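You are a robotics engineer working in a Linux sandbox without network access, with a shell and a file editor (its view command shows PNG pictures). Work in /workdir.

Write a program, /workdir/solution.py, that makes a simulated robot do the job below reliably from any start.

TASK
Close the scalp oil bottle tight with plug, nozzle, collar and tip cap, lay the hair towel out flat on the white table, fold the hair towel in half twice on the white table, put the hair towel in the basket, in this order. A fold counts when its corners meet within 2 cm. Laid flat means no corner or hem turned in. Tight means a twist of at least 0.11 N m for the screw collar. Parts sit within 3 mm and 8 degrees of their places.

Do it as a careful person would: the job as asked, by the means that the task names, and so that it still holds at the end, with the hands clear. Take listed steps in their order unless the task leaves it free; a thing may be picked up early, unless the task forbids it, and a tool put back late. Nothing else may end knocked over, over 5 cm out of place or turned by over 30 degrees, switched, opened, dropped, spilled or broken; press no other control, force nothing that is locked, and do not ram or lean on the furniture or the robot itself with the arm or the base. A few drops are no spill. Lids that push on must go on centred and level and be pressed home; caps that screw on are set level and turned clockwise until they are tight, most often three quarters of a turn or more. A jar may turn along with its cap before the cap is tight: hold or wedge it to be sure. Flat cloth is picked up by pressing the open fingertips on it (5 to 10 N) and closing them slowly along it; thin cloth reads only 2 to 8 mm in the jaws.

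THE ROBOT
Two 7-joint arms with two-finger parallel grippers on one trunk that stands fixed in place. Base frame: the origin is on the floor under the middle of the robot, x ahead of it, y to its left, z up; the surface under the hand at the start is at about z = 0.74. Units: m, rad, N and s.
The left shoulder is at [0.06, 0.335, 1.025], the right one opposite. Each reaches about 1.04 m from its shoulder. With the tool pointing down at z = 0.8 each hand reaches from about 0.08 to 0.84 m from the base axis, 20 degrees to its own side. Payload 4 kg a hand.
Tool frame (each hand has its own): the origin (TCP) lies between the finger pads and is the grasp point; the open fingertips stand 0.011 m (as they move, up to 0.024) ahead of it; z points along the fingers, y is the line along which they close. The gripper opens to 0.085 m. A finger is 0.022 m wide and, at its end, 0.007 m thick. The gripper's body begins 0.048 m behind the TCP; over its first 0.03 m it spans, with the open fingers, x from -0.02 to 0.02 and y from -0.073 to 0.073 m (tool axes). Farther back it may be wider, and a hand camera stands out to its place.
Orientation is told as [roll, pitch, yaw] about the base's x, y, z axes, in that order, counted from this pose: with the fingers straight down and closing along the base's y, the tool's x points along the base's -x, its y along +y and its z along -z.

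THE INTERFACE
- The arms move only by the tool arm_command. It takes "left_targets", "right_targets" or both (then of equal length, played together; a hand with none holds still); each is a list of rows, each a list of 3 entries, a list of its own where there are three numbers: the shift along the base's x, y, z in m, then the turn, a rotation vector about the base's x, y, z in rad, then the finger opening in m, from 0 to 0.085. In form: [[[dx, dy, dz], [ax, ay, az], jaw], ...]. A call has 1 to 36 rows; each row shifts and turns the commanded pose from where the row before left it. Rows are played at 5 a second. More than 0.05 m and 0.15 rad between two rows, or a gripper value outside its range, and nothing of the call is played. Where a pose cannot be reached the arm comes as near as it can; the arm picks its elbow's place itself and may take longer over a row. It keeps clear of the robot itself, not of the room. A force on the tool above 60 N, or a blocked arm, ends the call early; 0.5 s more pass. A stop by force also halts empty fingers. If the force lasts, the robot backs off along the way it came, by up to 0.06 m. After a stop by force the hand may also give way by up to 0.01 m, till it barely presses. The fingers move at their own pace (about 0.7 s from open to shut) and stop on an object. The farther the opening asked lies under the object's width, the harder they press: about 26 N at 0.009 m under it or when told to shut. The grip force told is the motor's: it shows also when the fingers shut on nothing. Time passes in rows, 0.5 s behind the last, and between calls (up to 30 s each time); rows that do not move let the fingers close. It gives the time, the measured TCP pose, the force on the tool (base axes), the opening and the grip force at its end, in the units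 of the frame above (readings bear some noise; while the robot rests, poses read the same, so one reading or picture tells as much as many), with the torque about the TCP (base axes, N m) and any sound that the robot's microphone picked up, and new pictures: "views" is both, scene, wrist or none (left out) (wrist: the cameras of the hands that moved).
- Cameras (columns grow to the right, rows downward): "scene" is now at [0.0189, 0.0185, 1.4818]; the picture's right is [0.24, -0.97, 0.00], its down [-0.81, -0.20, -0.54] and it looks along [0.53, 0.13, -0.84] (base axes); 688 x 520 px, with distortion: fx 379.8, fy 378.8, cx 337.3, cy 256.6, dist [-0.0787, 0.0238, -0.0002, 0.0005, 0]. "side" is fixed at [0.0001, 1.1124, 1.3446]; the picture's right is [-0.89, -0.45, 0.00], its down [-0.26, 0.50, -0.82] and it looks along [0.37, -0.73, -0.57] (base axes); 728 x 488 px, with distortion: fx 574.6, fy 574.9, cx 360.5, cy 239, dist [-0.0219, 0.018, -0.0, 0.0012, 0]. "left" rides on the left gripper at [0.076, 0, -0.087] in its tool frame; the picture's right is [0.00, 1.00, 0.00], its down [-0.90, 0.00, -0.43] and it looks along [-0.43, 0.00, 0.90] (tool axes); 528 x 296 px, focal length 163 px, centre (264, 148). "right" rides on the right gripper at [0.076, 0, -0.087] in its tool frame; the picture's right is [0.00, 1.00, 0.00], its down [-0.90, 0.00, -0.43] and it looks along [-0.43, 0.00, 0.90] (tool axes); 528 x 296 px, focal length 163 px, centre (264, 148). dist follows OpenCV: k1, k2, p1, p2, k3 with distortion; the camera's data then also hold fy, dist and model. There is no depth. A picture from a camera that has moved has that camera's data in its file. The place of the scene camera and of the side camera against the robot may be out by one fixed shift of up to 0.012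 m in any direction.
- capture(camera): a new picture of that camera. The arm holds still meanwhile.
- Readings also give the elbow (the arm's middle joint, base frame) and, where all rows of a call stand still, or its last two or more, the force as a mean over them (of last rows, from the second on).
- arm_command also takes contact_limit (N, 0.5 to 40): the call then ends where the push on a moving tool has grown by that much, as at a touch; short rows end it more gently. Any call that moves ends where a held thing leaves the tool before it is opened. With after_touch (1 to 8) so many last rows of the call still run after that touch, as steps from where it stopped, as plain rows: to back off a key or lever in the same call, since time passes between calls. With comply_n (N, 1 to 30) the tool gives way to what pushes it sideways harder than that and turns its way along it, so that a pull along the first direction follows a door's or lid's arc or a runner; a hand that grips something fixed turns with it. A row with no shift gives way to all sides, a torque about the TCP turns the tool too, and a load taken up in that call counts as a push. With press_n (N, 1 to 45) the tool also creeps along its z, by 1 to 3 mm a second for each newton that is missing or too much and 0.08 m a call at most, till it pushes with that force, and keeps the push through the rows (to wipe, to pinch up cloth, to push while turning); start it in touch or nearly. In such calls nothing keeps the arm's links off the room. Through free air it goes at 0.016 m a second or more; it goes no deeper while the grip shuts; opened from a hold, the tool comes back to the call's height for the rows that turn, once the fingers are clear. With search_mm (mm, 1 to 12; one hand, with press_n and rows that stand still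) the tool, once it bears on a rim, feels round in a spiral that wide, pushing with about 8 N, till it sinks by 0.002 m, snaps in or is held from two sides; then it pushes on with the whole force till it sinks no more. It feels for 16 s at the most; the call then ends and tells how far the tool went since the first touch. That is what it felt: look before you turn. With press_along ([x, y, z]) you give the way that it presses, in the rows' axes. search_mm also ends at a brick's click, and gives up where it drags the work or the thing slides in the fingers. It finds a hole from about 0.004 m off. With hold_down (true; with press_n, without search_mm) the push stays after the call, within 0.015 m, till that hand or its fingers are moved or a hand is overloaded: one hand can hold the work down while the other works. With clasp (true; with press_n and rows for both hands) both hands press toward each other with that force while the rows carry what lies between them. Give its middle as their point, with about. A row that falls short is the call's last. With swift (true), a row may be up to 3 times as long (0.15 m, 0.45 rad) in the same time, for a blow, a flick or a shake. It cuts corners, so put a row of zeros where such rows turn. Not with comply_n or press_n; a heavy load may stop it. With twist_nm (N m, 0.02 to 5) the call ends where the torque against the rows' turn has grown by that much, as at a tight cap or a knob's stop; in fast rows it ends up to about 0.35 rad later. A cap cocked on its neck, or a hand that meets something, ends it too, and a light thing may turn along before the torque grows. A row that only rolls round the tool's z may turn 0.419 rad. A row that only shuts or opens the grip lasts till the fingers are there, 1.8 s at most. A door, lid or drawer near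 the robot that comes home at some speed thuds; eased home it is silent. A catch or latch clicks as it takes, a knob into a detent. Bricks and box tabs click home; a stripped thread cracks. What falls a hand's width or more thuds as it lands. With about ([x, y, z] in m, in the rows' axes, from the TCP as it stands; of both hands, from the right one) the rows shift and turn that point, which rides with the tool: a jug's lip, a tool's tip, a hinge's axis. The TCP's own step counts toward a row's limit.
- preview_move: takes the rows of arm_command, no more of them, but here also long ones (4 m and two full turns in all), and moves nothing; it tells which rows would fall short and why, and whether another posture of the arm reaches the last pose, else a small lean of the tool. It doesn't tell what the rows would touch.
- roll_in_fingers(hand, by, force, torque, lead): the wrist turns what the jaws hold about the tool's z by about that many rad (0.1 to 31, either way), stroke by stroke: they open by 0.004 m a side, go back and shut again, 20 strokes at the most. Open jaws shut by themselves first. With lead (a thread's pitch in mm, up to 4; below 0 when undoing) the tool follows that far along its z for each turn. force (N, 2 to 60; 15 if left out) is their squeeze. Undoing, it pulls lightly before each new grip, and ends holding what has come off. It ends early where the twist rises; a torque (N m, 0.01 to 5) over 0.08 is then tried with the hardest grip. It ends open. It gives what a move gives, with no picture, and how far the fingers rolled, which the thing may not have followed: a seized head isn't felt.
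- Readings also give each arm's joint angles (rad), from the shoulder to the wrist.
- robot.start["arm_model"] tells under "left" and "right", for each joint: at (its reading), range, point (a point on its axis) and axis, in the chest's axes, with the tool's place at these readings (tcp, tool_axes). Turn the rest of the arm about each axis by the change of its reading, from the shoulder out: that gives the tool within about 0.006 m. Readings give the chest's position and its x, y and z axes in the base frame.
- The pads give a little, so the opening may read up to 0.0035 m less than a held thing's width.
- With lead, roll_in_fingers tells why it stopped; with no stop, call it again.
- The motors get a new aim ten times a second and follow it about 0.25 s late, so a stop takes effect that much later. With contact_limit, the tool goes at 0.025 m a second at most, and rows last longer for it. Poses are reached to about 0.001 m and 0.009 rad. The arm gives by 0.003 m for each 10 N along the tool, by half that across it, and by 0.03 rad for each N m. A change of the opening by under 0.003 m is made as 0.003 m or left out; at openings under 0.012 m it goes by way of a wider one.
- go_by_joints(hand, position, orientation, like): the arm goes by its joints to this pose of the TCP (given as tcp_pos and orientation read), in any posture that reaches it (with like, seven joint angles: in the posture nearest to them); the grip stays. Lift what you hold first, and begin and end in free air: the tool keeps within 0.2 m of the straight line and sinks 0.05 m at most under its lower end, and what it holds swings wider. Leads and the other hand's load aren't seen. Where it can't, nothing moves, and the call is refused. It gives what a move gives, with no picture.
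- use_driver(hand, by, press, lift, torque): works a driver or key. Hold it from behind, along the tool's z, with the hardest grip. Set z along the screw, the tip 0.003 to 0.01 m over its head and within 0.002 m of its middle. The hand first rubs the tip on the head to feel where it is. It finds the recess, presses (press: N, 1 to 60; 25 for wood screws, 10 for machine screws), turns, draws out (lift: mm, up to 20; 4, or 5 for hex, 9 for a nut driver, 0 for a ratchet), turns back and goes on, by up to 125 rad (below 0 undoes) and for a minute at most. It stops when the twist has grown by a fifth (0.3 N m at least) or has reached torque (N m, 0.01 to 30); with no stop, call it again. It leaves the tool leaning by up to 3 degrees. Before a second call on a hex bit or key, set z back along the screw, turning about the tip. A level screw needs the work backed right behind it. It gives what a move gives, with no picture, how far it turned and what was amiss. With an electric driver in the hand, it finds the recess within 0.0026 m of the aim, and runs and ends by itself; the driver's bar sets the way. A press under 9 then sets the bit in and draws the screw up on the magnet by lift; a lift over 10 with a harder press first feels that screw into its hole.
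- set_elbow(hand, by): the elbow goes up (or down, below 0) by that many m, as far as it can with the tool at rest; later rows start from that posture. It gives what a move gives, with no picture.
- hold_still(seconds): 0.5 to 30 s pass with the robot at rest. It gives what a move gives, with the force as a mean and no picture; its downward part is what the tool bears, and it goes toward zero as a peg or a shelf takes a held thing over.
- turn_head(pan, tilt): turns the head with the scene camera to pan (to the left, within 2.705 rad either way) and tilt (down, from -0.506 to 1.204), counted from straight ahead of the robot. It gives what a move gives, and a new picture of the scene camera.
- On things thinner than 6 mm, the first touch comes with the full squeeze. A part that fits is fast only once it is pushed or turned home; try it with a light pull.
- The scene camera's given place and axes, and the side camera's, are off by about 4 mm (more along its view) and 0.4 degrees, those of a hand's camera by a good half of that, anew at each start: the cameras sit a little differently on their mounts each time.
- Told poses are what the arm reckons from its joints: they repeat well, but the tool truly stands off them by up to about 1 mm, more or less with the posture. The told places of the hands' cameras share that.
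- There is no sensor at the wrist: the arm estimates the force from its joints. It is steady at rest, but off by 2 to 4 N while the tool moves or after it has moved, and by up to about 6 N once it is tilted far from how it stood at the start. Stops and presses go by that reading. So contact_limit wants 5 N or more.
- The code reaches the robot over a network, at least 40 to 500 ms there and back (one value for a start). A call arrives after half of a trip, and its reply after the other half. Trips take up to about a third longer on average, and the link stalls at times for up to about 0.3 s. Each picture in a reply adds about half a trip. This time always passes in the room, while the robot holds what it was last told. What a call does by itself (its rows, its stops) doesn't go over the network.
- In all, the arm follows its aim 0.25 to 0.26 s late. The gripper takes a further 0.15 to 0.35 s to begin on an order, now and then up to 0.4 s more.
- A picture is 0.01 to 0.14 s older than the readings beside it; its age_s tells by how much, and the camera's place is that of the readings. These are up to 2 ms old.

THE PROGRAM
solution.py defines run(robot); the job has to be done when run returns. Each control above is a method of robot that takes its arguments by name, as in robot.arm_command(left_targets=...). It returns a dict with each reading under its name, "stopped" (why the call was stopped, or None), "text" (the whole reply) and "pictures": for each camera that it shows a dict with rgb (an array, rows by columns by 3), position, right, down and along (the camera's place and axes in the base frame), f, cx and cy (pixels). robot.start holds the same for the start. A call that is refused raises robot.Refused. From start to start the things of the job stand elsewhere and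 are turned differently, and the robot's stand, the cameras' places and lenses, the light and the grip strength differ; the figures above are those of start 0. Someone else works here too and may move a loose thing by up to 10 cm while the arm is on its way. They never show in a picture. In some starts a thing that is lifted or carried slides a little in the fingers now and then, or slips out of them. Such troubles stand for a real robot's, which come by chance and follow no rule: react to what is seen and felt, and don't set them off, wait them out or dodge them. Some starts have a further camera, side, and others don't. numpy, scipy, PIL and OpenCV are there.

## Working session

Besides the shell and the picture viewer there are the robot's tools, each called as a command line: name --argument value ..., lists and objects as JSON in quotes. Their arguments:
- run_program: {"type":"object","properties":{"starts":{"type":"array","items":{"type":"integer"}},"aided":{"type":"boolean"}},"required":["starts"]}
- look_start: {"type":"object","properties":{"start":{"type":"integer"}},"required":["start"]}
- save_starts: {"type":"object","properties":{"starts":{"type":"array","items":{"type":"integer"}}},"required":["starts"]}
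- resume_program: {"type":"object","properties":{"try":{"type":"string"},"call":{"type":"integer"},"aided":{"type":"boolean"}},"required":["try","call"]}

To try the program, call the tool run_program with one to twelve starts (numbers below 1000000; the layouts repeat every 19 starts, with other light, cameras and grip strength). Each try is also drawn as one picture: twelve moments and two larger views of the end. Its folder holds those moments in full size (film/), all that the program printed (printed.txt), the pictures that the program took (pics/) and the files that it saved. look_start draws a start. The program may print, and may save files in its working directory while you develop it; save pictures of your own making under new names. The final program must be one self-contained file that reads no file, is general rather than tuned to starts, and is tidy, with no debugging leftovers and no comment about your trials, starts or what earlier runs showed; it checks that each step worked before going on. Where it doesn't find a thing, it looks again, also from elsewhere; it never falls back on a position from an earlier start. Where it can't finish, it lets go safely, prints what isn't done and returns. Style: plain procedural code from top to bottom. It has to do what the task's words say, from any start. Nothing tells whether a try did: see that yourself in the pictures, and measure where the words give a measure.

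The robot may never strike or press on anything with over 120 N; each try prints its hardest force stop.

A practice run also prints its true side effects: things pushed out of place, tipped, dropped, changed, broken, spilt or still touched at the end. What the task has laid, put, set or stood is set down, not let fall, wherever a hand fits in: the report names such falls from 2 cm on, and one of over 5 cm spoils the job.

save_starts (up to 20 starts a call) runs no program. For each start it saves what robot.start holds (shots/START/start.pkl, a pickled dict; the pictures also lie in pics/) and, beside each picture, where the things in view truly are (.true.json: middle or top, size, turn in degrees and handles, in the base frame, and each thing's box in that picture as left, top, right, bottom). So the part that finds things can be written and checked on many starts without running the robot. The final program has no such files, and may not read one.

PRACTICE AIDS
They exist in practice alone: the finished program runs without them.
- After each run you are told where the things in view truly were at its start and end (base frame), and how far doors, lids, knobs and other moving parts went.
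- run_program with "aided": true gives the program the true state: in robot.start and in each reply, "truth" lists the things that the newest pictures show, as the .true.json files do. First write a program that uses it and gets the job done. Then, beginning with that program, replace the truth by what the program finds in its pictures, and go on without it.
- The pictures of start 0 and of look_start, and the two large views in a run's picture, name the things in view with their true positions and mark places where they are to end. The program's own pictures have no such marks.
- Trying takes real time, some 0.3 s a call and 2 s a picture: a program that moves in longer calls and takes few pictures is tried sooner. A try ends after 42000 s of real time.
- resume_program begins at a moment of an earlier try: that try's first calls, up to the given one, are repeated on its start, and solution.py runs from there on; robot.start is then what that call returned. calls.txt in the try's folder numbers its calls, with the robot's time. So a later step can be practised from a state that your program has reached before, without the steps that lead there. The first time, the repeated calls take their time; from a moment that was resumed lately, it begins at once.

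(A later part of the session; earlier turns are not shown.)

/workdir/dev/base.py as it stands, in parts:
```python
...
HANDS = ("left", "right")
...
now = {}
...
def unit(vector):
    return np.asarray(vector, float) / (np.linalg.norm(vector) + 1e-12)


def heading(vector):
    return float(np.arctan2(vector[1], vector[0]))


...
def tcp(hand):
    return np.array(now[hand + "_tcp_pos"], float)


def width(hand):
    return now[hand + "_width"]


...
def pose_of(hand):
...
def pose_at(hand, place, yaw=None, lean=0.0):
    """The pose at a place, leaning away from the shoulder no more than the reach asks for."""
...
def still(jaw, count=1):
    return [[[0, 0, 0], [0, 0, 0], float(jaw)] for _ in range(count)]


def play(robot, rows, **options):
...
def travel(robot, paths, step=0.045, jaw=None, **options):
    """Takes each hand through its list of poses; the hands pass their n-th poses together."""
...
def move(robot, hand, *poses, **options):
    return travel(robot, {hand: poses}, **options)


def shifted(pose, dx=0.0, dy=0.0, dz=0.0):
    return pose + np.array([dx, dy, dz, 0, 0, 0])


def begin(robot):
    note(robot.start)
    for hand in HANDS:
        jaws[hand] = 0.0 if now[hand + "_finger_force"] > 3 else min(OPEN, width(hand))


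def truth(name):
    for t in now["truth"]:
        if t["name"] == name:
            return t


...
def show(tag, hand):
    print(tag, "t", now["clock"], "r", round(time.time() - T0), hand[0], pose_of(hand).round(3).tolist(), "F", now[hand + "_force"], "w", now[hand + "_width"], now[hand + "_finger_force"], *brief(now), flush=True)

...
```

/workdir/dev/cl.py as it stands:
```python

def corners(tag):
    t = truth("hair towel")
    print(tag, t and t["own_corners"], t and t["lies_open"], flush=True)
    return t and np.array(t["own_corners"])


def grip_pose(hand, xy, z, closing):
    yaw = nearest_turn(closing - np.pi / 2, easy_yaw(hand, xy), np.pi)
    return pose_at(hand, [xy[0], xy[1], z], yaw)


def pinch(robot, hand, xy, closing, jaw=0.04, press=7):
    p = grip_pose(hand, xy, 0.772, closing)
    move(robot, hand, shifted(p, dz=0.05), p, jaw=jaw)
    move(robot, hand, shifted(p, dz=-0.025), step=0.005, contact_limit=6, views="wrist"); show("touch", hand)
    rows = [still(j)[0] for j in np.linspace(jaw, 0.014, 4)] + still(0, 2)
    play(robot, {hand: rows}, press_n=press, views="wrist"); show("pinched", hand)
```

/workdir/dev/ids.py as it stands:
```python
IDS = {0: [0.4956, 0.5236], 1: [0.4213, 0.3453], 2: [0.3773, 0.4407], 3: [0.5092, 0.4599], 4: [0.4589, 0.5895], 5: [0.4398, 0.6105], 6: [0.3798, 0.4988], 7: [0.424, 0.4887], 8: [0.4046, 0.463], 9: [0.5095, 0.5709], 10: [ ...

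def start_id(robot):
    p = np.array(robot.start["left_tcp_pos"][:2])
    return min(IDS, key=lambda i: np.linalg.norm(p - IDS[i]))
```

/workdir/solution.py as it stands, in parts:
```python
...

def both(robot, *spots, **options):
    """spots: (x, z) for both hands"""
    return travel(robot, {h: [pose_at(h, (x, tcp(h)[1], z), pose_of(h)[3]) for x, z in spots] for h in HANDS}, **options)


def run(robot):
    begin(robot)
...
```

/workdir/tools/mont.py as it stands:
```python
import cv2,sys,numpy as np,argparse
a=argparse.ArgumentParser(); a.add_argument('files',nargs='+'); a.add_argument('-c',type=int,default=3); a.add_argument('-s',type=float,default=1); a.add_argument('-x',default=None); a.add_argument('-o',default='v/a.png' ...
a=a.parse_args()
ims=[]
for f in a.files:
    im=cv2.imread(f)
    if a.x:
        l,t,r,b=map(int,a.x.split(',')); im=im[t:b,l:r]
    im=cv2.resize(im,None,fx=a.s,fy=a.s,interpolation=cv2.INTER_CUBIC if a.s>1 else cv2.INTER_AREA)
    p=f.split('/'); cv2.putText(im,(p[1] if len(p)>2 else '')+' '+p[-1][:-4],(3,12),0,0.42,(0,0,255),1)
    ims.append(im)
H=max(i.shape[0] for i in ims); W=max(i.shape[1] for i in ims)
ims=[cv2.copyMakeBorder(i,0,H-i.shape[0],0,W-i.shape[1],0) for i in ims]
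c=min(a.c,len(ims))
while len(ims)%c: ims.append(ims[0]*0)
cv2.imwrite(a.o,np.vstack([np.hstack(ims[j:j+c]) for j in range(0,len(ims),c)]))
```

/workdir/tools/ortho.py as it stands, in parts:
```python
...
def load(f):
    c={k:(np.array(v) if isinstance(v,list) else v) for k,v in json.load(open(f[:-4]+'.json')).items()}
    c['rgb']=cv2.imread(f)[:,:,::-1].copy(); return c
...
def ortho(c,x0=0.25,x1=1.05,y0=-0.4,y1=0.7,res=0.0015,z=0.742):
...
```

View /workdir/v/a.png

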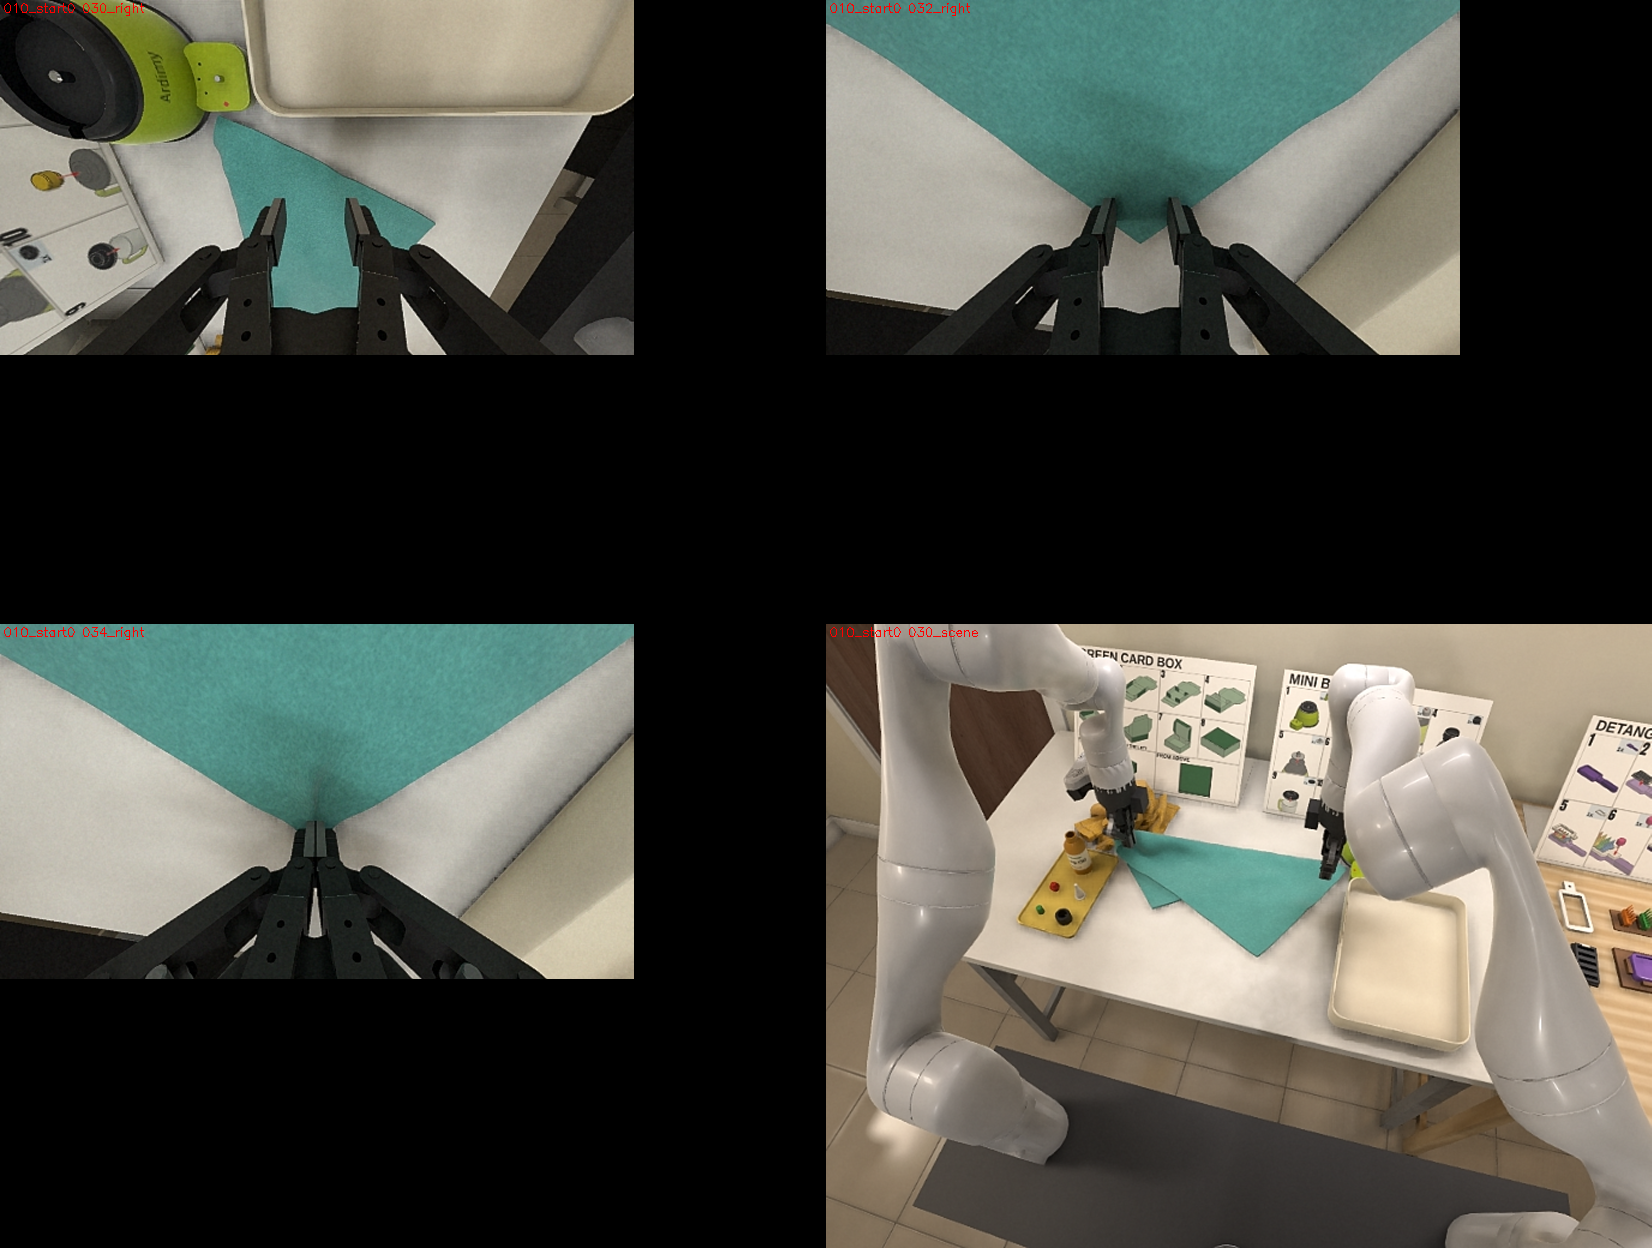

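```bash
cd /workdir; cat > dev/e4.py <<'E'

def run(robot):
    begin(robot)
    h = "right"
    for d, jaw, rel, press, steps, side in [(0.045, 0.06, 1.57, 7, 4, 0), (0.045, 0.05, 0, 7, 4, 0), (0.037, 0.04, 1.57, 7, 8, 0), (0.042, 0.05, 0.785, 7, 4, -0.014), (0.03, 0.07, 1.57, 7, 4, 0), (0.04, 0.05, 1.57, 12, 4, 0), (0.04, 0.05, 1.57, 4, 4, 0)]:
        c = np.array(truth("hair towel")["own_corners"])
        b = unit(unit((c[2] - c[1])[:2]) + unit((c[0] - c[1])[:2]))
        xy = c[1][:2] + d * b - side * np.array([-b[1], b[0]])
        p = grip_pose(h, xy, 0.775, heading(b) + rel)
        move(robot, h, shifted(p, dz=0.03), p, jaw=jaw)
        move(robot, h, shifted(p, dz=-0.025), step=0.005, contact_limit=6)
        z0, t0 = tcp(h)[2], now["clock"]
        play(robot, {h: [still(j)[0] for j in np.linspace(jaw, 0.014, steps)] + still(0, 2)}, press_n=press)
        w0, f0, z1, t1 = width(h), now[h + "_finger_force"], tcp(h)[2], now["clock"]
        q = pose_of(h)
        move(robot, h, shifted(q, dz=0.06), step=0.02, views="wrist")
        up = np.array(truth("hair towel")["own_corners"][1]) - tcp(h)
        w1, f1 = width(h), now[h + "_finger_force"]
        move(robot, h, shifted(q, dz=0.004), step=0.02)
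        play(robot, {h: still(0.03)})
        move(robot, h, shifted(q, dz=0.04), views="wrist")
        print((d, jaw, rel, press, steps), "z", z0, z1, "dt", round(t1 - t0, 1), "w", w0, f0, "up", w1, f1, up.round(3), "after", (np.array(truth("hair towel")["own_corners"][1]) - c[1]).round(3), flush=True)
E
cat dev/base.py dev/ids.py dev/cl.py dev/e4.py > solution.py
```

```text
(no output)
```

resume_program --try "010_start0" --call 20 --aided true

```text
start 0: the program ran to its end; ended at 171 s after 49 calls; force stops 0; side effects: hair towel is still touched; picture: runs/011_start0/film.png
truly, at the start (base frame, m): scalp oil bottle middle [0.564, 0.478, 0.794], turned -93.0 degrees; nozzle middle [0.492, 0.452, 0.763], turned -93.0 degrees; drip plug middle [0.496, 0.51, 0.753], turned -93.0 degrees; screw collar middle [0.431, 0.457, 0.753], turned -93.0 degrees; tip cap middle [0.436, 0.513, 0.752], turned -93.0 degrees; hair towel middle [0.529, 0.164, 0.766], its own corners [[0.596, 0.236, 0.743], [0.527, 0.178, 0.743], [0.398, 0.239, 0.743], [0.573, 0.116, 0.783]], 20% lying open; white table top [0.665, 0.172, 0.74], turned 90.0 degrees; towel basket top [0.495, -0.188, 0.744], turned -90.0 degrees; small yellow tray middle [0.504, 0.481, 0.745], turned -93.0 degrees; yellow t-shirt middle [0.722, 0.433, 0.772], its own corners (two of the hem, then the upper outer ends) [[0.801, 0.437, 0.741], [0.729, 0.429, 0.741], [0.673, 0.531, 0.741], [0.777, 0.356, 0.741]], the middle of its top edge [0.638, 0.456, 0.745], 21% lying open; basket middle [0.495, -0.188, 0.762], turned -90.0 degrees
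truly, at the end (base frame, m): scalp oil bottle middle [0.564, 0.478, 0.794], turned -93.0 degrees; nozzle middle [0.492, 0.452, 0.763], turned -93.0 degrees; drip plug middle [0.496, 0.51, 0.753], turned -93.0 degrees; screw collar middle [0.431, 0.457, 0.753], turned -93.0 degrees; tip cap middle [0.436, 0.513, 0.752], turned -93.0 degrees; hair towel middle [0.561, 0.206, 0.753], its own corners [[0.586, -0.062, 0.743], [0.353, 0.097, 0.745], [0.599, 0.367, 0.814], [0.489, 0.316, 0.744]], 64% lying open; white table top [0.665, 0.172, 0.74], turned 90.0 degrees; towel basket top [0.495, -0.188, 0.744], turned -90.0 degrees; yellow t-shirt middle [0.722, 0.433, 0.772], its own corners (two of the hem, then the upper outer ends) [[0.801, 0.437, 0.741], [0.729, 0.429, 0.741], [0.673, 0.531, 0.741], [0.777, 0.356, 0.741]], the middle of its top edge [0.638, 0.456, 0.745], 21% lying open; small yellow tray middle [0.504, 0.481, 0.745], turned -93.0 degrees; basket middle [0.495, -0.188, 0.762], turned -90.0 degrees; leaflet middle [0.924, 0.412, 0.873], turned -90.0 degrees; mini blender base middle [0.739, -0.103, 0.782], turned -90.0 degrees
(0.045, 0.06, 1.57, 7, 4) z 0.7628 0.7673 dt 3.9 w 0.004 26.0 up 0.004 25.7 [-0.039 -0.011 -0.013] after [-0.012 -0.003 -0.001]
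(0.045, 0.05, 0, 7, 4) z 0.7645 0.7674 dt 7.7 w 0.0068 5.4 up 0.0068 5.5 [-0.015 -0.004 -0.046] after [-0.02  -0.002  0.001]
(0.037, 0.04, 1.57, 7, 8) z 0.7666 0.7672 dt 3.9 w 0.0 15.7 up 0.0 14.9 [-0.042 -0.007 -0.078] after [-0.007  0.003  0.002]
(0.042, 0.05, 0.785, 7, 4) z 0.7643 0.7671 dt 8.3 w 0.0068 5.0 up 0.006 4.1 [-0.024  0.001 -0.042] after [-0.01   0.007 -0.001]
(0.03, 0.07, 1.57, 7, 4) z 0.7593 0.7669 dt 8.5 w 0.0064 6.3 up 0.006 5.2 [-0.026 -0.011 -0.004] after [-0.018  0.012 -0.003]
(0.04, 0.05, 1.57, 12, 4) z 0.7647 0.767 dt 8.1 w 0.0068 5.0 up 0.006 3.3 [-0.03  -0.01  -0.001] after [-0.01   0.004  0.002]
(0.04, 0.05, 1.57, 4, 4) z 0.7647 0.7674 dt 8.3 w 0.006 3.7 up 0.006 2.9 [-0.03  -0.008 -0.001] after [-0.012  0.007  0.   ]
```

```bash
cd /workdir; python3 - <<'E'
s=open('/workdir/dev/cl.py').read()
s=s.replace("np.linspace(jaw, 0.014, 4)] + still(0, 2)","np.linspace(jaw, 0.025, 4)] + still(0, 2)").replace(', views="wrist"); show("touch", hand)',')').replace('press_n=press, views="wrist")','press_n=press)')
s+='''

def both(robot, *spots, **options):
    """spots: (x, z) for both hands"""
    return travel(robot, {h: [pose_at(h, (x, tcp(h)[1], z), pose_of(h)[3]) for x, z in spots] for h in HANDS}, **options)
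'''
open('/workdir/dev/cl.py','w').write(s)
E
cat > dev/e4.py <<'E'

def run(robot):
    begin(robot)
    L = lambda *p: pose_at("left", p)
    R = lambda *p: pose_at("right", p)
    c = corners("rel")
    d = unit(unit((c[2] - c[1])[:2]) + unit((c[0] - c[1])[:2]))
    pinch(robot, "right", c[1][:2] + 0.042 * d, heading(d) + np.pi / 2, 0.058)
    edge = heading(c[2] - c[1])
    ry = pose_of("right")[3] + np.pi / 2 - edge
    move(robot, "right", shifted(pose_of("right"), dz=0.05)); show("up", "right")
    travel(robot, {"left": [pose_at("left", (0.60, 0.33, 0.9), -np.pi / 2), pose_at("left", (0.62, 0.31, 1.1), -np.pi / 2 + 0.3)], "right": [pose_at("right", (0.5, 0.04, 0.92), ry), pose_at("right", (0.62, -0.01, 1.1), ry)]}, views="scene"); show("sp", "left"); show("sp", "right"); corners("sp")
    travel(robot, {"left": [shifted(pose_of("left"), dy=0.04)], "right": [shifted(pose_of("right"), dy=-0.04)]}, step=0.005, contact_limit=5, views="scene"); show("sp", "left"); show("sp", "right"); corners("sp")
    both(robot, (0.66, 1.04), (0.60, 0.94), (0.44, 0.80), (0.38, 0.78), step=0.02, views="scene"); corners("laid")
    travel(robot, {h: [shifted(pose_of(h), dz=-0.01)] for h in HANDS}, step=0.01)
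    play(robot, {h: still(0.04) for h in HANDS}); corners("open")
    travel(robot, {h: [shifted(pose_of(h), dz=0.08)] for h in HANDS}, views="wrist"); corners("up")
    travel(robot, {"left": [L(0.4, 0.55, 1.05)], "right": [R(0.4, -0.3, 1.05)]}, views="scene"); corners("end")
E
cat dev/base.py dev/ids.py dev/cl.py dev/e4.py > solution.py
```

```text
(no output)
```

resume_program --try "010_start0" --call 20 --aided true

```text
start 0: the program ran to its end; ended at 87 s after 11 calls; force stops 0; side effects: none; picture: runs/012_start0/film.png
truly, at the start (base frame, m): scalp oil bottle middle [0.564, 0.478, 0.794], turned -93.0 degrees; nozzle middle [0.492, 0.452, 0.763], turned -93.0 degrees; drip plug middle [0.496, 0.51, 0.753], turned -93.0 degrees; screw collar middle [0.431, 0.457, 0.753], turned -93.0 degrees; tip cap middle [0.436, 0.513, 0.752], turned -93.0 degrees; hair towel middle [0.529, 0.164, 0.766], its own corners [[0.596, 0.236, 0.743], [0.527, 0.178, 0.743], [0.398, 0.239, 0.743], [0.573, 0.116, 0.783]], 20% lying open; white table top [0.665, 0.172, 0.74], turned 90.0 degrees; towel basket top [0.495, -0.188, 0.744], turned -90.0 degrees; small yellow tray middle [0.504, 0.481, 0.745], turned -93.0 degrees; yellow t-shirt middle [0.722, 0.433, 0.772], its own corners (two of the hem, then the upper outer ends) [[0.801, 0.437, 0.741], [0.729, 0.429, 0.741], [0.673, 0.531, 0.741], [0.777, 0.356, 0.741]], the middle of its top edge [0.638, 0.456, 0.745], 21% lying open; basket middle [0.495, -0.188, 0.762], turned -90.0 degrees
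truly, at the end (base frame, m): scalp oil bottle middle [0.564, 0.478, 0.794], turned -93.0 degrees; nozzle middle [0.492, 0.452, 0.763], turned -93.0 degrees; drip plug middle [0.496, 0.51, 0.753], turned -93.0 degrees; screw collar middle [0.431, 0.457, 0.753], turned -93.0 degrees; tip cap middle [0.436, 0.513, 0.752], turned -93.0 degrees; hair towel middle [0.466, 0.173, 0.745], its own corners [[0.626, -0.038, 0.743], [0.336, -0.059, 0.746], [0.323, 0.387, 0.748], [0.509, 0.379, 0.743]], 87% lying open; white table top [0.665, 0.172, 0.74], turned 90.0 degrees; towel basket top [0.495, -0.188, 0.744], turned -90.0 degrees; small yellow tray middle [0.504, 0.481, 0.745], turned -93.0 degrees; basket middle [0.495, -0.188, 0.762], turned -90.0 degrees; brush cushion middle [0.583, -0.547, 0.746], turned -5.0 degrees; yellow t-shirt middle [0.722, 0.433, 0.772], its own corners (two of the hem, then the upper outer ends) [[0.801, 0.437, 0.741], [0.729, 0.429, 0.741], [0.673, 0.531, 0.741], [0.777, 0.356, 0.741]], the middle of its top edge [0.638, 0.456, 0.745], 21% lying open
rel [[0.701, -0.07, 0.743], [0.442, 0.069, 0.745], [0.599, 0.367, 0.814], [0.497, 0.296, 0.747]] 0.57
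pinched t 67.2 r 182 r [0.483, 0.082, 0.767, -2.845, -0.001, -0.004] F [1.3, -1.4, 8.0] w 0.0044 25.8
up t 68.2 r 203 r [0.482, 0.08, 0.814, -2.845, -0.004, 0.001] F [1.1, 1.8, 0.1] w 0.0044 25.9
sp t 70.7 r 244 l [0.62, 0.309, 1.1, -1.27, 0.005, -0.0] F [-0.3, -0.4, 0.1] w 0.006 5.7
sp t 70.7 r 244 r [0.621, -0.01, 1.1, -2.362, 0.086, -0.129] F [1.8, -1.0, 1.1] w 0.004 25.6
sp [[0.66, -0.055, 0.851], [0.598, -0.032, 1.091], [0.621, 0.304, 1.085], [0.545, 0.333, 0.886]] 0.27
sp t 72.9 r 279 l [0.62, 0.332, 1.1, -1.27, 0.001, 0.003] F [1.5, -1.7, 0.7] w 0.006 5.2 stopped in row 7 (right hand): the force on the tool changed by as much as was asked; the commanded pose now lies on the row's line, as far along as the tool go
sp t 72.9 r 279 r [0.62, -0.033, 1.1, -2.356, 0.089, -0.136] F [1.8, 0.9, 0.3] w 0.004 25.3 stopped in row 7 (right hand): the force on the tool changed by as much as was asked; the commanded pose now lies on the row's line, as far along as the tool go
sp [[0.626, -0.052, 0.845], [0.598, -0.055, 1.09], [0.621, 0.327, 1.084], [0.54, 0.363, 0.887]] 0.19
laid [[0.625, -0.039, 0.743], [0.356, -0.054, 0.777], [0.381, 0.326, 0.766], [0.501, 0.379, 0.743]] 0.75
open [[0.626, -0.038, 0.743], [0.336, -0.059, 0.746], [0.362, 0.337, 0.776], [0.509, 0.379, 0.743]] 0.84
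up [[0.626, -0.038, 0.743], [0.336, -0.059, 0.746], [0.323, 0.387, 0.748], [0.509, 0.379, 0.743]] 0.87
end [[0.626, -0.038, 0.743], [0.336, -0.059, 0.746], [0.323, 0.387, 0.748], [0.509, 0.379, 0.743]] 0.87
```

```bash
cd /workdir; python3 tools/mont.py $(ls runs/012_start0/pics/*scene.png | tail -n 3) -c 3 -s 0.9
```

```text
(no output)
```

View /workdir/v/a.png

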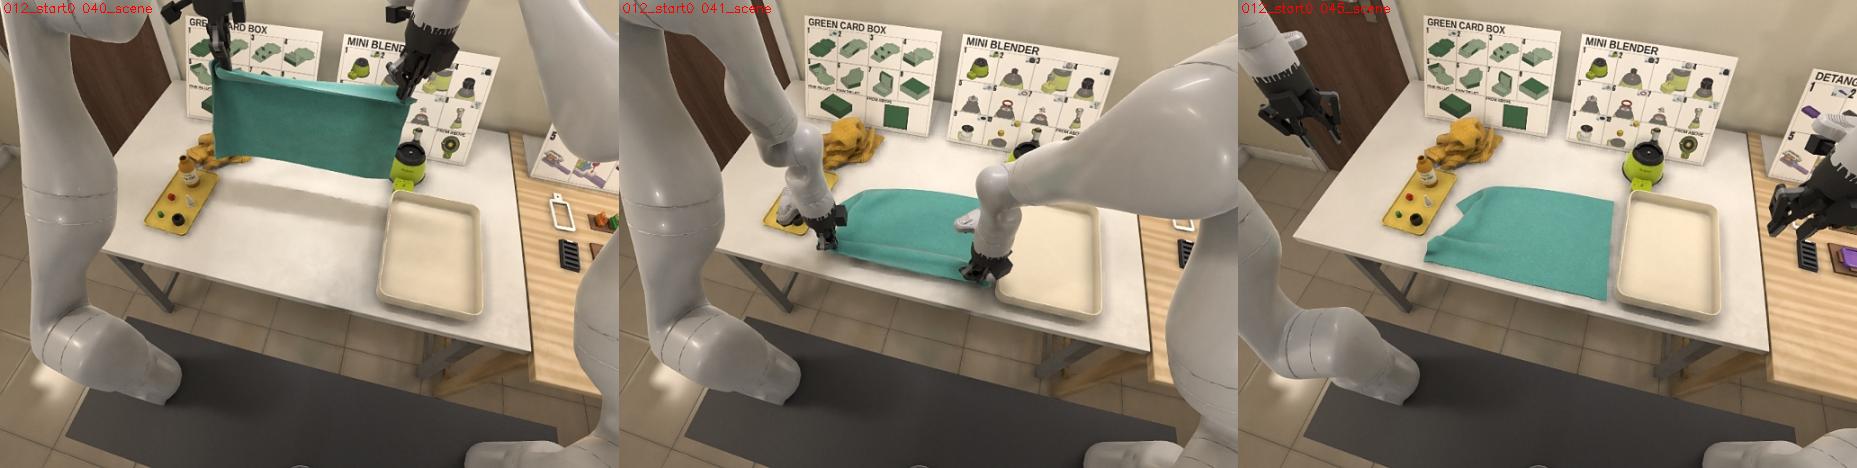

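```bash
cd /workdir; cat >> dev/cl.py <<'E'


def pinch2(robot, grips, jaw=0.058):
    poses = {h: grip_pose(h, xy, 0.771, closing) for h, (xy, closing) in grips.items()}
    travel(robot, {h: [shifted(p, dz=0.08), p] for h, p in poses.items()}, jaw=jaw)
    rows = still(jaw, 5) + [still(j)[0] for j in np.linspace(jaw, 0.028, 4)[1:]] + still(0, 1)
    play(robot, {h: rows for h in poses}, press_n=8)
    for h in poses:
        show("pinched", h)


def at_corner(c, i, d=0.042):
    b = unit(unit((c[(i + 1) % 4] - c[i])[:2]) + unit((c[i - 1] - c[i])[:2]))
    return c[i][:2] + d * b, heading(b) + np.pi / 2


def lift(robot, dz, **options):
    return travel(robot, {h: [shifted(pose_of(h), dz=dz)] for h in HANDS}, **options)
E
cat > dev/e4.py <<'E'

def run(robot):
    begin(robot)
    L = lambda *p: pose_at("left", p)
    R = lambda *p: pose_at("right", p)
    b = truth("basket")["centre"]
    p = grip_pose("right", (b[0], b[1] - 0.113), 0.785, np.pi / 2)
    move(robot, "right", shifted(p, dz=0.06), p, jaw=0.035)
    play(robot, {"right": still(0)}); show("rim", "right")
    move(robot, "right", shifted(p, dy=-0.085), step=0.02, views="wrist"); show("slid", "right")
    play(robot, {"right": still(0.035)})
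    move(robot, "right", shifted(p, dy=-0.085, dz=0.1)); print(truth("basket"))
    c = corners("rel")
    pinch2(robot, {"left": (c[2][:2] + [0.03, -0.03], np.pi / 4), "right": at_corner(c, 1)})
    yl, yr = pose_of("left")[3], pose_of("right")[3]
    travel(robot, {"left": [pose_at("left", (0.42, 0.345, 0.88), yl), pose_at("left", (0.55, 0.28, 1.09), yl)], "right": [pose_at("right", (0.42, -0.02, 0.88), yr), pose_at("right", (0.55, -0.08, 1.09), yr)]}, step=0.03)
    travel(robot, {"left": [shifted(pose_of("left"), dy=0.03)], "right": [shifted(pose_of("right"), dy=-0.03)]}, step=0.005, contact_limit=5, views="scene"); show("sp", "left"); show("sp", "right"); corners("sp")
    both(robot, (0.66, 1.08), (0.655, 1.04), (0.60, 0.94), (0.44, 0.80), (0.375, 0.77), step=0.02); corners("laid")
    play(robot, {h: still(0.058) for h in HANDS}); corners("open")
    lift(robot, 0.08); corners("up")
    travel(robot, {"left": [L(0.4, 0.55, 1.05)], "right": [R(0.4, -0.3, 1.05)]}, views="scene"); corners("end")
E
cat dev/base.py dev/ids.py dev/cl.py dev/e4.py > solution.py; tail -1 runs/012_start0/calls.txt
```

```text
31 86.3 s arm_command
```

resume_program --try "012_start0" --call 31 --aided true

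```text
start 0: the program ran to its end; ended at 124 s after 13 calls; force stops 0; side effects: towel basket was pushed out of place; picture: runs/013_start0/film.png
truly, at the start (base frame, m): scalp oil bottle middle [0.564, 0.478, 0.794], turned -93.0 degrees; nozzle middle [0.492, 0.452, 0.763], turned -93.0 degrees; drip plug middle [0.496, 0.51, 0.753], turned -93.0 degrees; screw collar middle [0.431, 0.457, 0.753], turned -93.0 degrees; tip cap middle [0.436, 0.513, 0.752], turned -93.0 degrees; hair towel middle [0.529, 0.164, 0.766], its own corners [[0.596, 0.236, 0.743], [0.527, 0.178, 0.743], [0.398, 0.239, 0.743], [0.573, 0.116, 0.783]], 20% lying open; white table top [0.665, 0.172, 0.74], turned 90.0 degrees; towel basket top [0.495, -0.188, 0.744], turned -90.0 degrees; small yellow tray middle [0.504, 0.481, 0.745], turned -93.0 degrees; yellow t-shirt middle [0.722, 0.433, 0.772], its own corners (two of the hem, then the upper outer ends) [[0.801, 0.437, 0.741], [0.729, 0.429, 0.741], [0.673, 0.531, 0.741], [0.777, 0.356, 0.741]], the middle of its top edge [0.638, 0.456, 0.745], 21% lying open; basket middle [0.495, -0.188, 0.762], turned -90.0 degrees
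truly, at the end (base frame, m): scalp oil bottle middle [0.564, 0.478, 0.794], turned -93.0 degrees; nozzle middle [0.492, 0.452, 0.763], turned -93.0 degrees; drip plug middle [0.496, 0.51, 0.753], turned -93.0 degrees; screw collar middle [0.431, 0.457, 0.753], turned -93.0 degrees; tip cap middle [0.436, 0.513, 0.752], turned -93.0 degrees; hair towel middle [0.491, 0.103, 0.743], its own corners [[0.623, -0.125, 0.743], [0.341, -0.118, 0.745], [0.335, 0.312, 0.749], [0.618, 0.331, 0.743]], 94% lying open; white table top [0.665, 0.172, 0.74], turned 90.0 degrees; towel basket top [0.495, -0.272, 0.744], turned -90.0 degrees; basket middle [0.495, -0.272, 0.762], turned -90.0 degrees; small yellow tray middle [0.504, 0.481, 0.745], turned -93.0 degrees; brush cushion middle [0.583, -0.547, 0.746], turned -5.0 degrees; yellow t-shirt middle [0.722, 0.433, 0.772], its own corners (two of the hem, then the upper outer ends) [[0.801, 0.437, 0.741], [0.729, 0.429, 0.741], [0.673, 0.531, 0.741], [0.777, 0.356, 0.741]], the middle of its top edge [0.638, 0.456, 0.745], 21% lying open
rim t 90.3 r 389 r [0.496, -0.301, 0.784, -3.145, -0.002, 0.005] F [1.1, 0.0, 0.0] w 0.0032 21.6
slid t 92.0 r 395 r [0.494, -0.386, 0.785, -3.143, 0.0, 0.003] F [1.0, 1.2, 1.3] w 0.0029 21.6
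{'name': 'basket', 'centre': [0.495, -0.272, 0.762], 'size': [0.23, 0.31, 0.045], 'yaw': -90.0, 'tilt': 0, 'foot_top_z': [0.74, 0.785]}
rel [[0.626, -0.038, 0.743], [0.336, -0.059, 0.746], [0.323, 0.387, 0.748], [0.509, 0.379, 0.743]] 0.87
pinched t 106.7 r 529 l [0.353, 0.355, 0.769, -3.934, -0.002, -0.005] F [0.5, -3.3, 7.7] w 0.0072 13.2
pinched t 106.7 r 529 r [0.365, -0.023, 0.767, -2.305, 0.009, -0.005] F [-0.1, 4.5, 7.6] w 0.0044 26.0
sp t 111.7 r 607 l [0.549, 0.285, 1.087, -3.934, 0.0, 0.007] F [-0.6, -1.4, -0.3] w 0.0068 12.3 stopped in row 4 (left hand): the force on the tool changed by as much as was asked; the commanded pose now lies on the row's line, as far along as the tool got
sp t 111.7 r 607 r [0.548, -0.089, 1.087, -2.311, -0.001, 0.001] F [1.2, 2.1, 0.0] w 0.0044 25.8 stopped in row 4 (left hand): the force on the tool changed by as much as was asked; the commanded pose now lies on the row's line, as far along as the tool got
sp [[0.56, -0.128, 0.829], [0.523, -0.112, 1.083], [0.515, 0.307, 1.079], [0.544, 0.319, 0.823]] 0.17
laid [[0.623, -0.125, 0.743], [0.352, -0.112, 0.766], [0.343, 0.308, 0.762], [0.617, 0.332, 0.743]] 0.88
open [[0.623, -0.125, 0.743], [0.341, -0.118, 0.746], [0.335, 0.312, 0.749], [0.618, 0.331, 0.743]] 0.94
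up [[0.623, -0.125, 0.743], [0.341, -0.118, 0.745], [0.335, 0.312, 0.749], [0.618, 0.331, 0.743]] 0.94
end [[0.623, -0.125, 0.743], [0.341, -0.118, 0.745], [0.335, 0.312, 0.749], [0.618, 0.331, 0.743]] 0.94
```

```bash
cd /workdir; python3 tools/mont.py $(ls runs/013_start0/pics/*.png | tail -n 3) -c 3 -s 0.9
```

```text
(no output)
```

View /workdir/v/a.png

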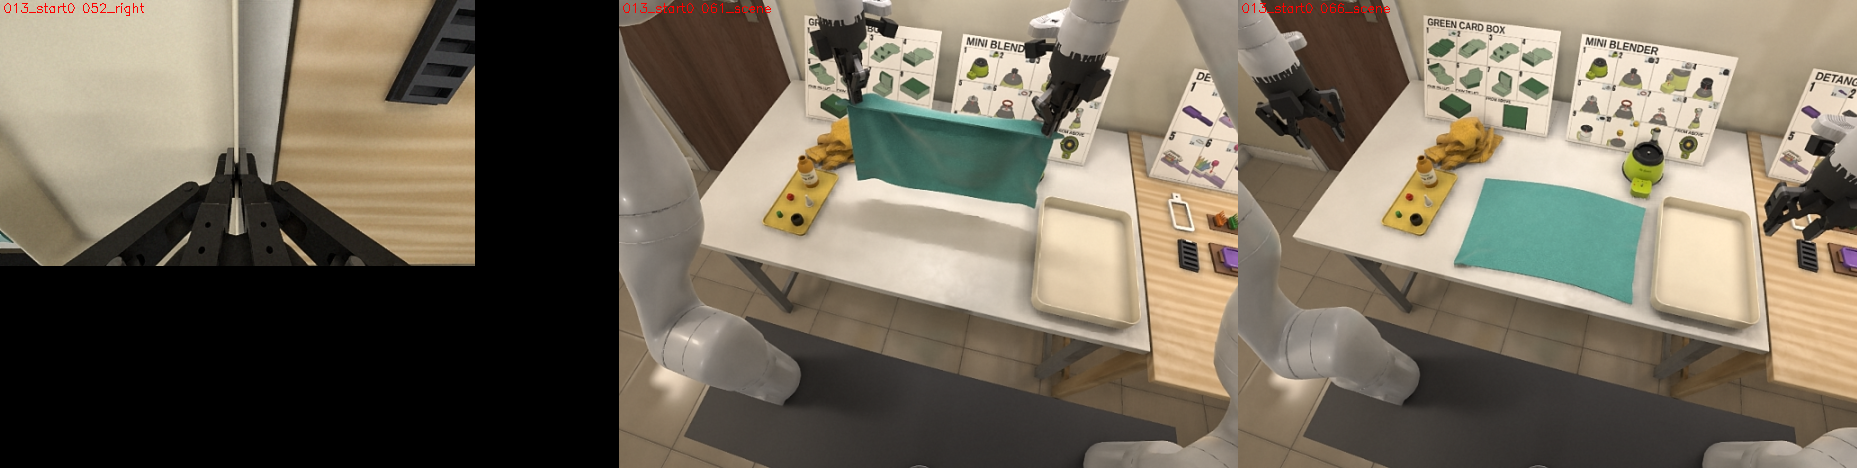

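```bash
cd /workdir; python3 - <<'E'
import sys; sys.path.insert(0,'tools')
from ortho import *
a=ortho(load('runs/013_start0/pics/066_scene.png'),0.28,0.72,-0.2,0.42,0.0008)
b=cv2.imread('runs/013_start0/pics/066_scene.png')[260:320,225:295]
b=cv2.resize(b,(640,a.shape[0]),interpolation=cv2.INTER_CUBIC)
cv2.imwrite('v/a.png',np.hstack([a,b]))
E
ls runs/013_start0/film
```

```text
00_56s.png
01_62s.png
02_67s.png
03_73s.png
04_79s.png
05_86s.png
06_98s.png
07_107s.png
08_112s.png
09_118s.png
10_124s.png
11_124s.png
```

View /workdir/v/a.png

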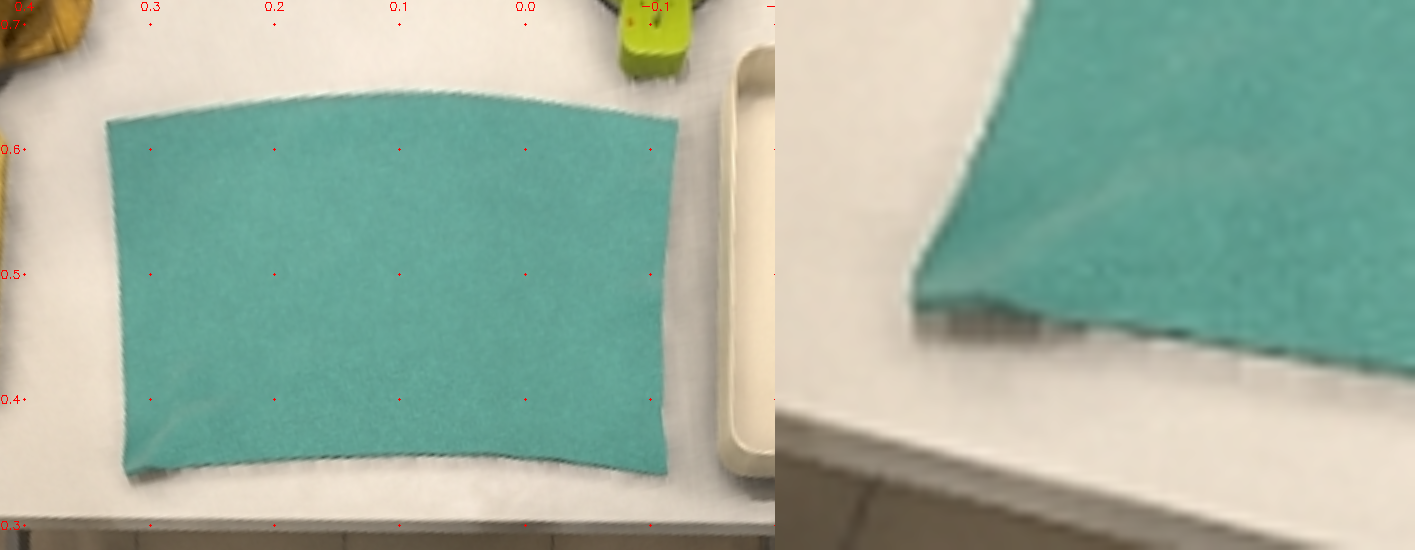

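```bash
cd /workdir; cat >> dev/cl.py <<'E'


def fold_path(h, goal, turn=0.0, lean=0.0, top=0.85, n=6):
    p = pose_of(h)
    half = np.linalg.norm(goal - p[:2]) / 2
    out = []
    for s in np.linspace(0, 1, n + 1)[1:]:
        z = 0.768 + 0.006 * s + top * half * min(1.0, 2.4 * min(s, 1 - s))
        out.append(pose_at(h, (*(p[:2] + s * (goal - p[:2])), z), p[3] + turn * s, lean * s))
    return out
E
cat > dev/e4.py <<'E'

def run(robot):
    begin(robot)
    c = corners("flat")
    pinch2(robot, {"left": at_corner(c, 2), "right": at_corner(c, 1)})
    corners("p")
    gl, gr = at_corner(c, 3)[0], at_corner(c, 0)[0]
    travel(robot, {"left": fold_path("left", gl), "right": fold_path("right", gr)}, step=0.02, views="both"); show("f", "left"); show("f", "right"); corners("over")
    play(robot, {h: still(0.04) for h in HANDS}); corners("open")
    lift(robot, 0.1, views="both"); corners("up")
E
cat dev/base.py dev/ids.py dev/cl.py dev/e4.py > solution.py; tail -1 runs/013_start0/calls.txt
```

```text
44 124.3 s arm_command
```

resume_program --try "013_start0" --call 44 --aided true

```text
start 0: the program ran to its end; ended at 145 s after 5 calls; force stops 0; side effects: towel basket was pushed out of place; picture: runs/014_start0/film.png
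truly, at the start (base frame, m): scalp oil bottle middle [0.564, 0.478, 0.794], turned -93.0 degrees; nozzle middle [0.492, 0.452, 0.763], turned -93.0 degrees; drip plug middle [0.496, 0.51, 0.753], turned -93.0 degrees; screw collar middle [0.431, 0.457, 0.753], turned -93.0 degrees; tip cap middle [0.436, 0.513, 0.752], turned -93.0 degrees; hair towel middle [0.529, 0.164, 0.766], its own corners [[0.596, 0.236, 0.743], [0.527, 0.178, 0.743], [0.398, 0.239, 0.743], [0.573, 0.116, 0.783]], 20% lying open; white table top [0.665, 0.172, 0.74], turned 90.0 degrees; towel basket top [0.495, -0.188, 0.744], turned -90.0 degrees; small yellow tray middle [0.504, 0.481, 0.745], turned -93.0 degrees; yellow t-shirt middle [0.722, 0.433, 0.772], its own corners (two of the hem, then the upper outer ends) [[0.801, 0.437, 0.741], [0.729, 0.429, 0.741], [0.673, 0.531, 0.741], [0.777, 0.356, 0.741]], the middle of its top edge [0.638, 0.456, 0.745], 21% lying open; basket middle [0.495, -0.188, 0.762], turned -90.0 degrees
truly, at the end (base frame, m): scalp oil bottle middle [0.564, 0.478, 0.794], turned -93.0 degrees; nozzle middle [0.492, 0.452, 0.763], turned -93.0 degrees; drip plug middle [0.496, 0.51, 0.753], turned -93.0 degrees; screw collar middle [0.431, 0.457, 0.753], turned -93.0 degrees; tip cap middle [0.436, 0.513, 0.752], turned -93.0 degrees; hair towel middle [0.577, 0.104, 0.749], its own corners [[0.632, -0.123, 0.743], [0.574, -0.114, 0.758], [0.563, 0.3, 0.789], [0.633, 0.327, 0.743]], 44% lying open; white table top [0.665, 0.172, 0.74], turned 90.0 degrees; towel basket top [0.495, -0.272, 0.744], turned -90.0 degrees; mini blender base middle [0.739, -0.103, 0.782], turned -90.0 degrees; yellow t-shirt middle [0.722, 0.433, 0.772], its own corners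 (two of the hem, then the upper outer ends) [[0.801, 0.437, 0.741], [0.729, 0.429, 0.741], [0.673, 0.531, 0.741], [0.777, 0.356, 0.741]], the middle of its top edge [0.638, 0.456, 0.745], 21% lying open; basket middle [0.495, -0.272, 0.762], turned -90.0 degrees; small yellow tray middle [0.504, 0.481, 0.745], turned -93.0 degrees; leaflet middle [0.924, -0.068, 0.873], turned -90.0 degrees; leaflet middle [0.924, 0.412, 0.873], turned -90.0 degrees
flat [[0.623, -0.125, 0.743], [0.341, -0.118, 0.745], [0.335, 0.312, 0.749], [0.618, 0.331, 0.743]] 0.94
pinched t 136.2 r 490 l [0.367, 0.281, 0.768, -3.89, -0.0, -0.006] F [1.6, -2.1, 8.1] w 0.0068 12.9
pinched t 136.2 r 490 r [0.372, -0.085, 0.767, -2.36, 0.006, -0.004] F [2.6, 3.7, 7.8] w 0.0048 26.2
p [[0.61, -0.125, 0.743], [0.346, -0.103, 0.767], [0.346, 0.315, 0.762], [0.605, 0.33, 0.743]] 0.84
f t 140.5 r 548 l [0.589, 0.291, 0.775, -3.899, -0.02, 0.005] F [-1.4, -9.9, 6.8] w 0.0072 14.6
f t 140.5 r 548 r [0.591, -0.085, 0.775, -2.349, 0.01, 0.003] F [-0.2, 12.2, 6.1] w 0.0048 26.2
over [[0.629, -0.127, 0.743], [0.565, -0.103, 0.775], [0.571, 0.325, 0.772], [0.626, 0.328, 0.743]] 0.44
open [[0.632, -0.122, 0.743], [0.559, -0.099, 0.778], [0.554, 0.312, 0.771], [0.633, 0.327, 0.743]] 0.44
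up [[0.632, -0.123, 0.743], [0.574, -0.114, 0.758], [0.564, 0.301, 0.789], [0.633, 0.327, 0.743]] 0.44
```

```bash
cd /workdir; python3 tools/mont.py $(ls runs/014_start0/pics/*.png | tail -n 6) -c 3 -s 0.9
```

```text
(no output)
```

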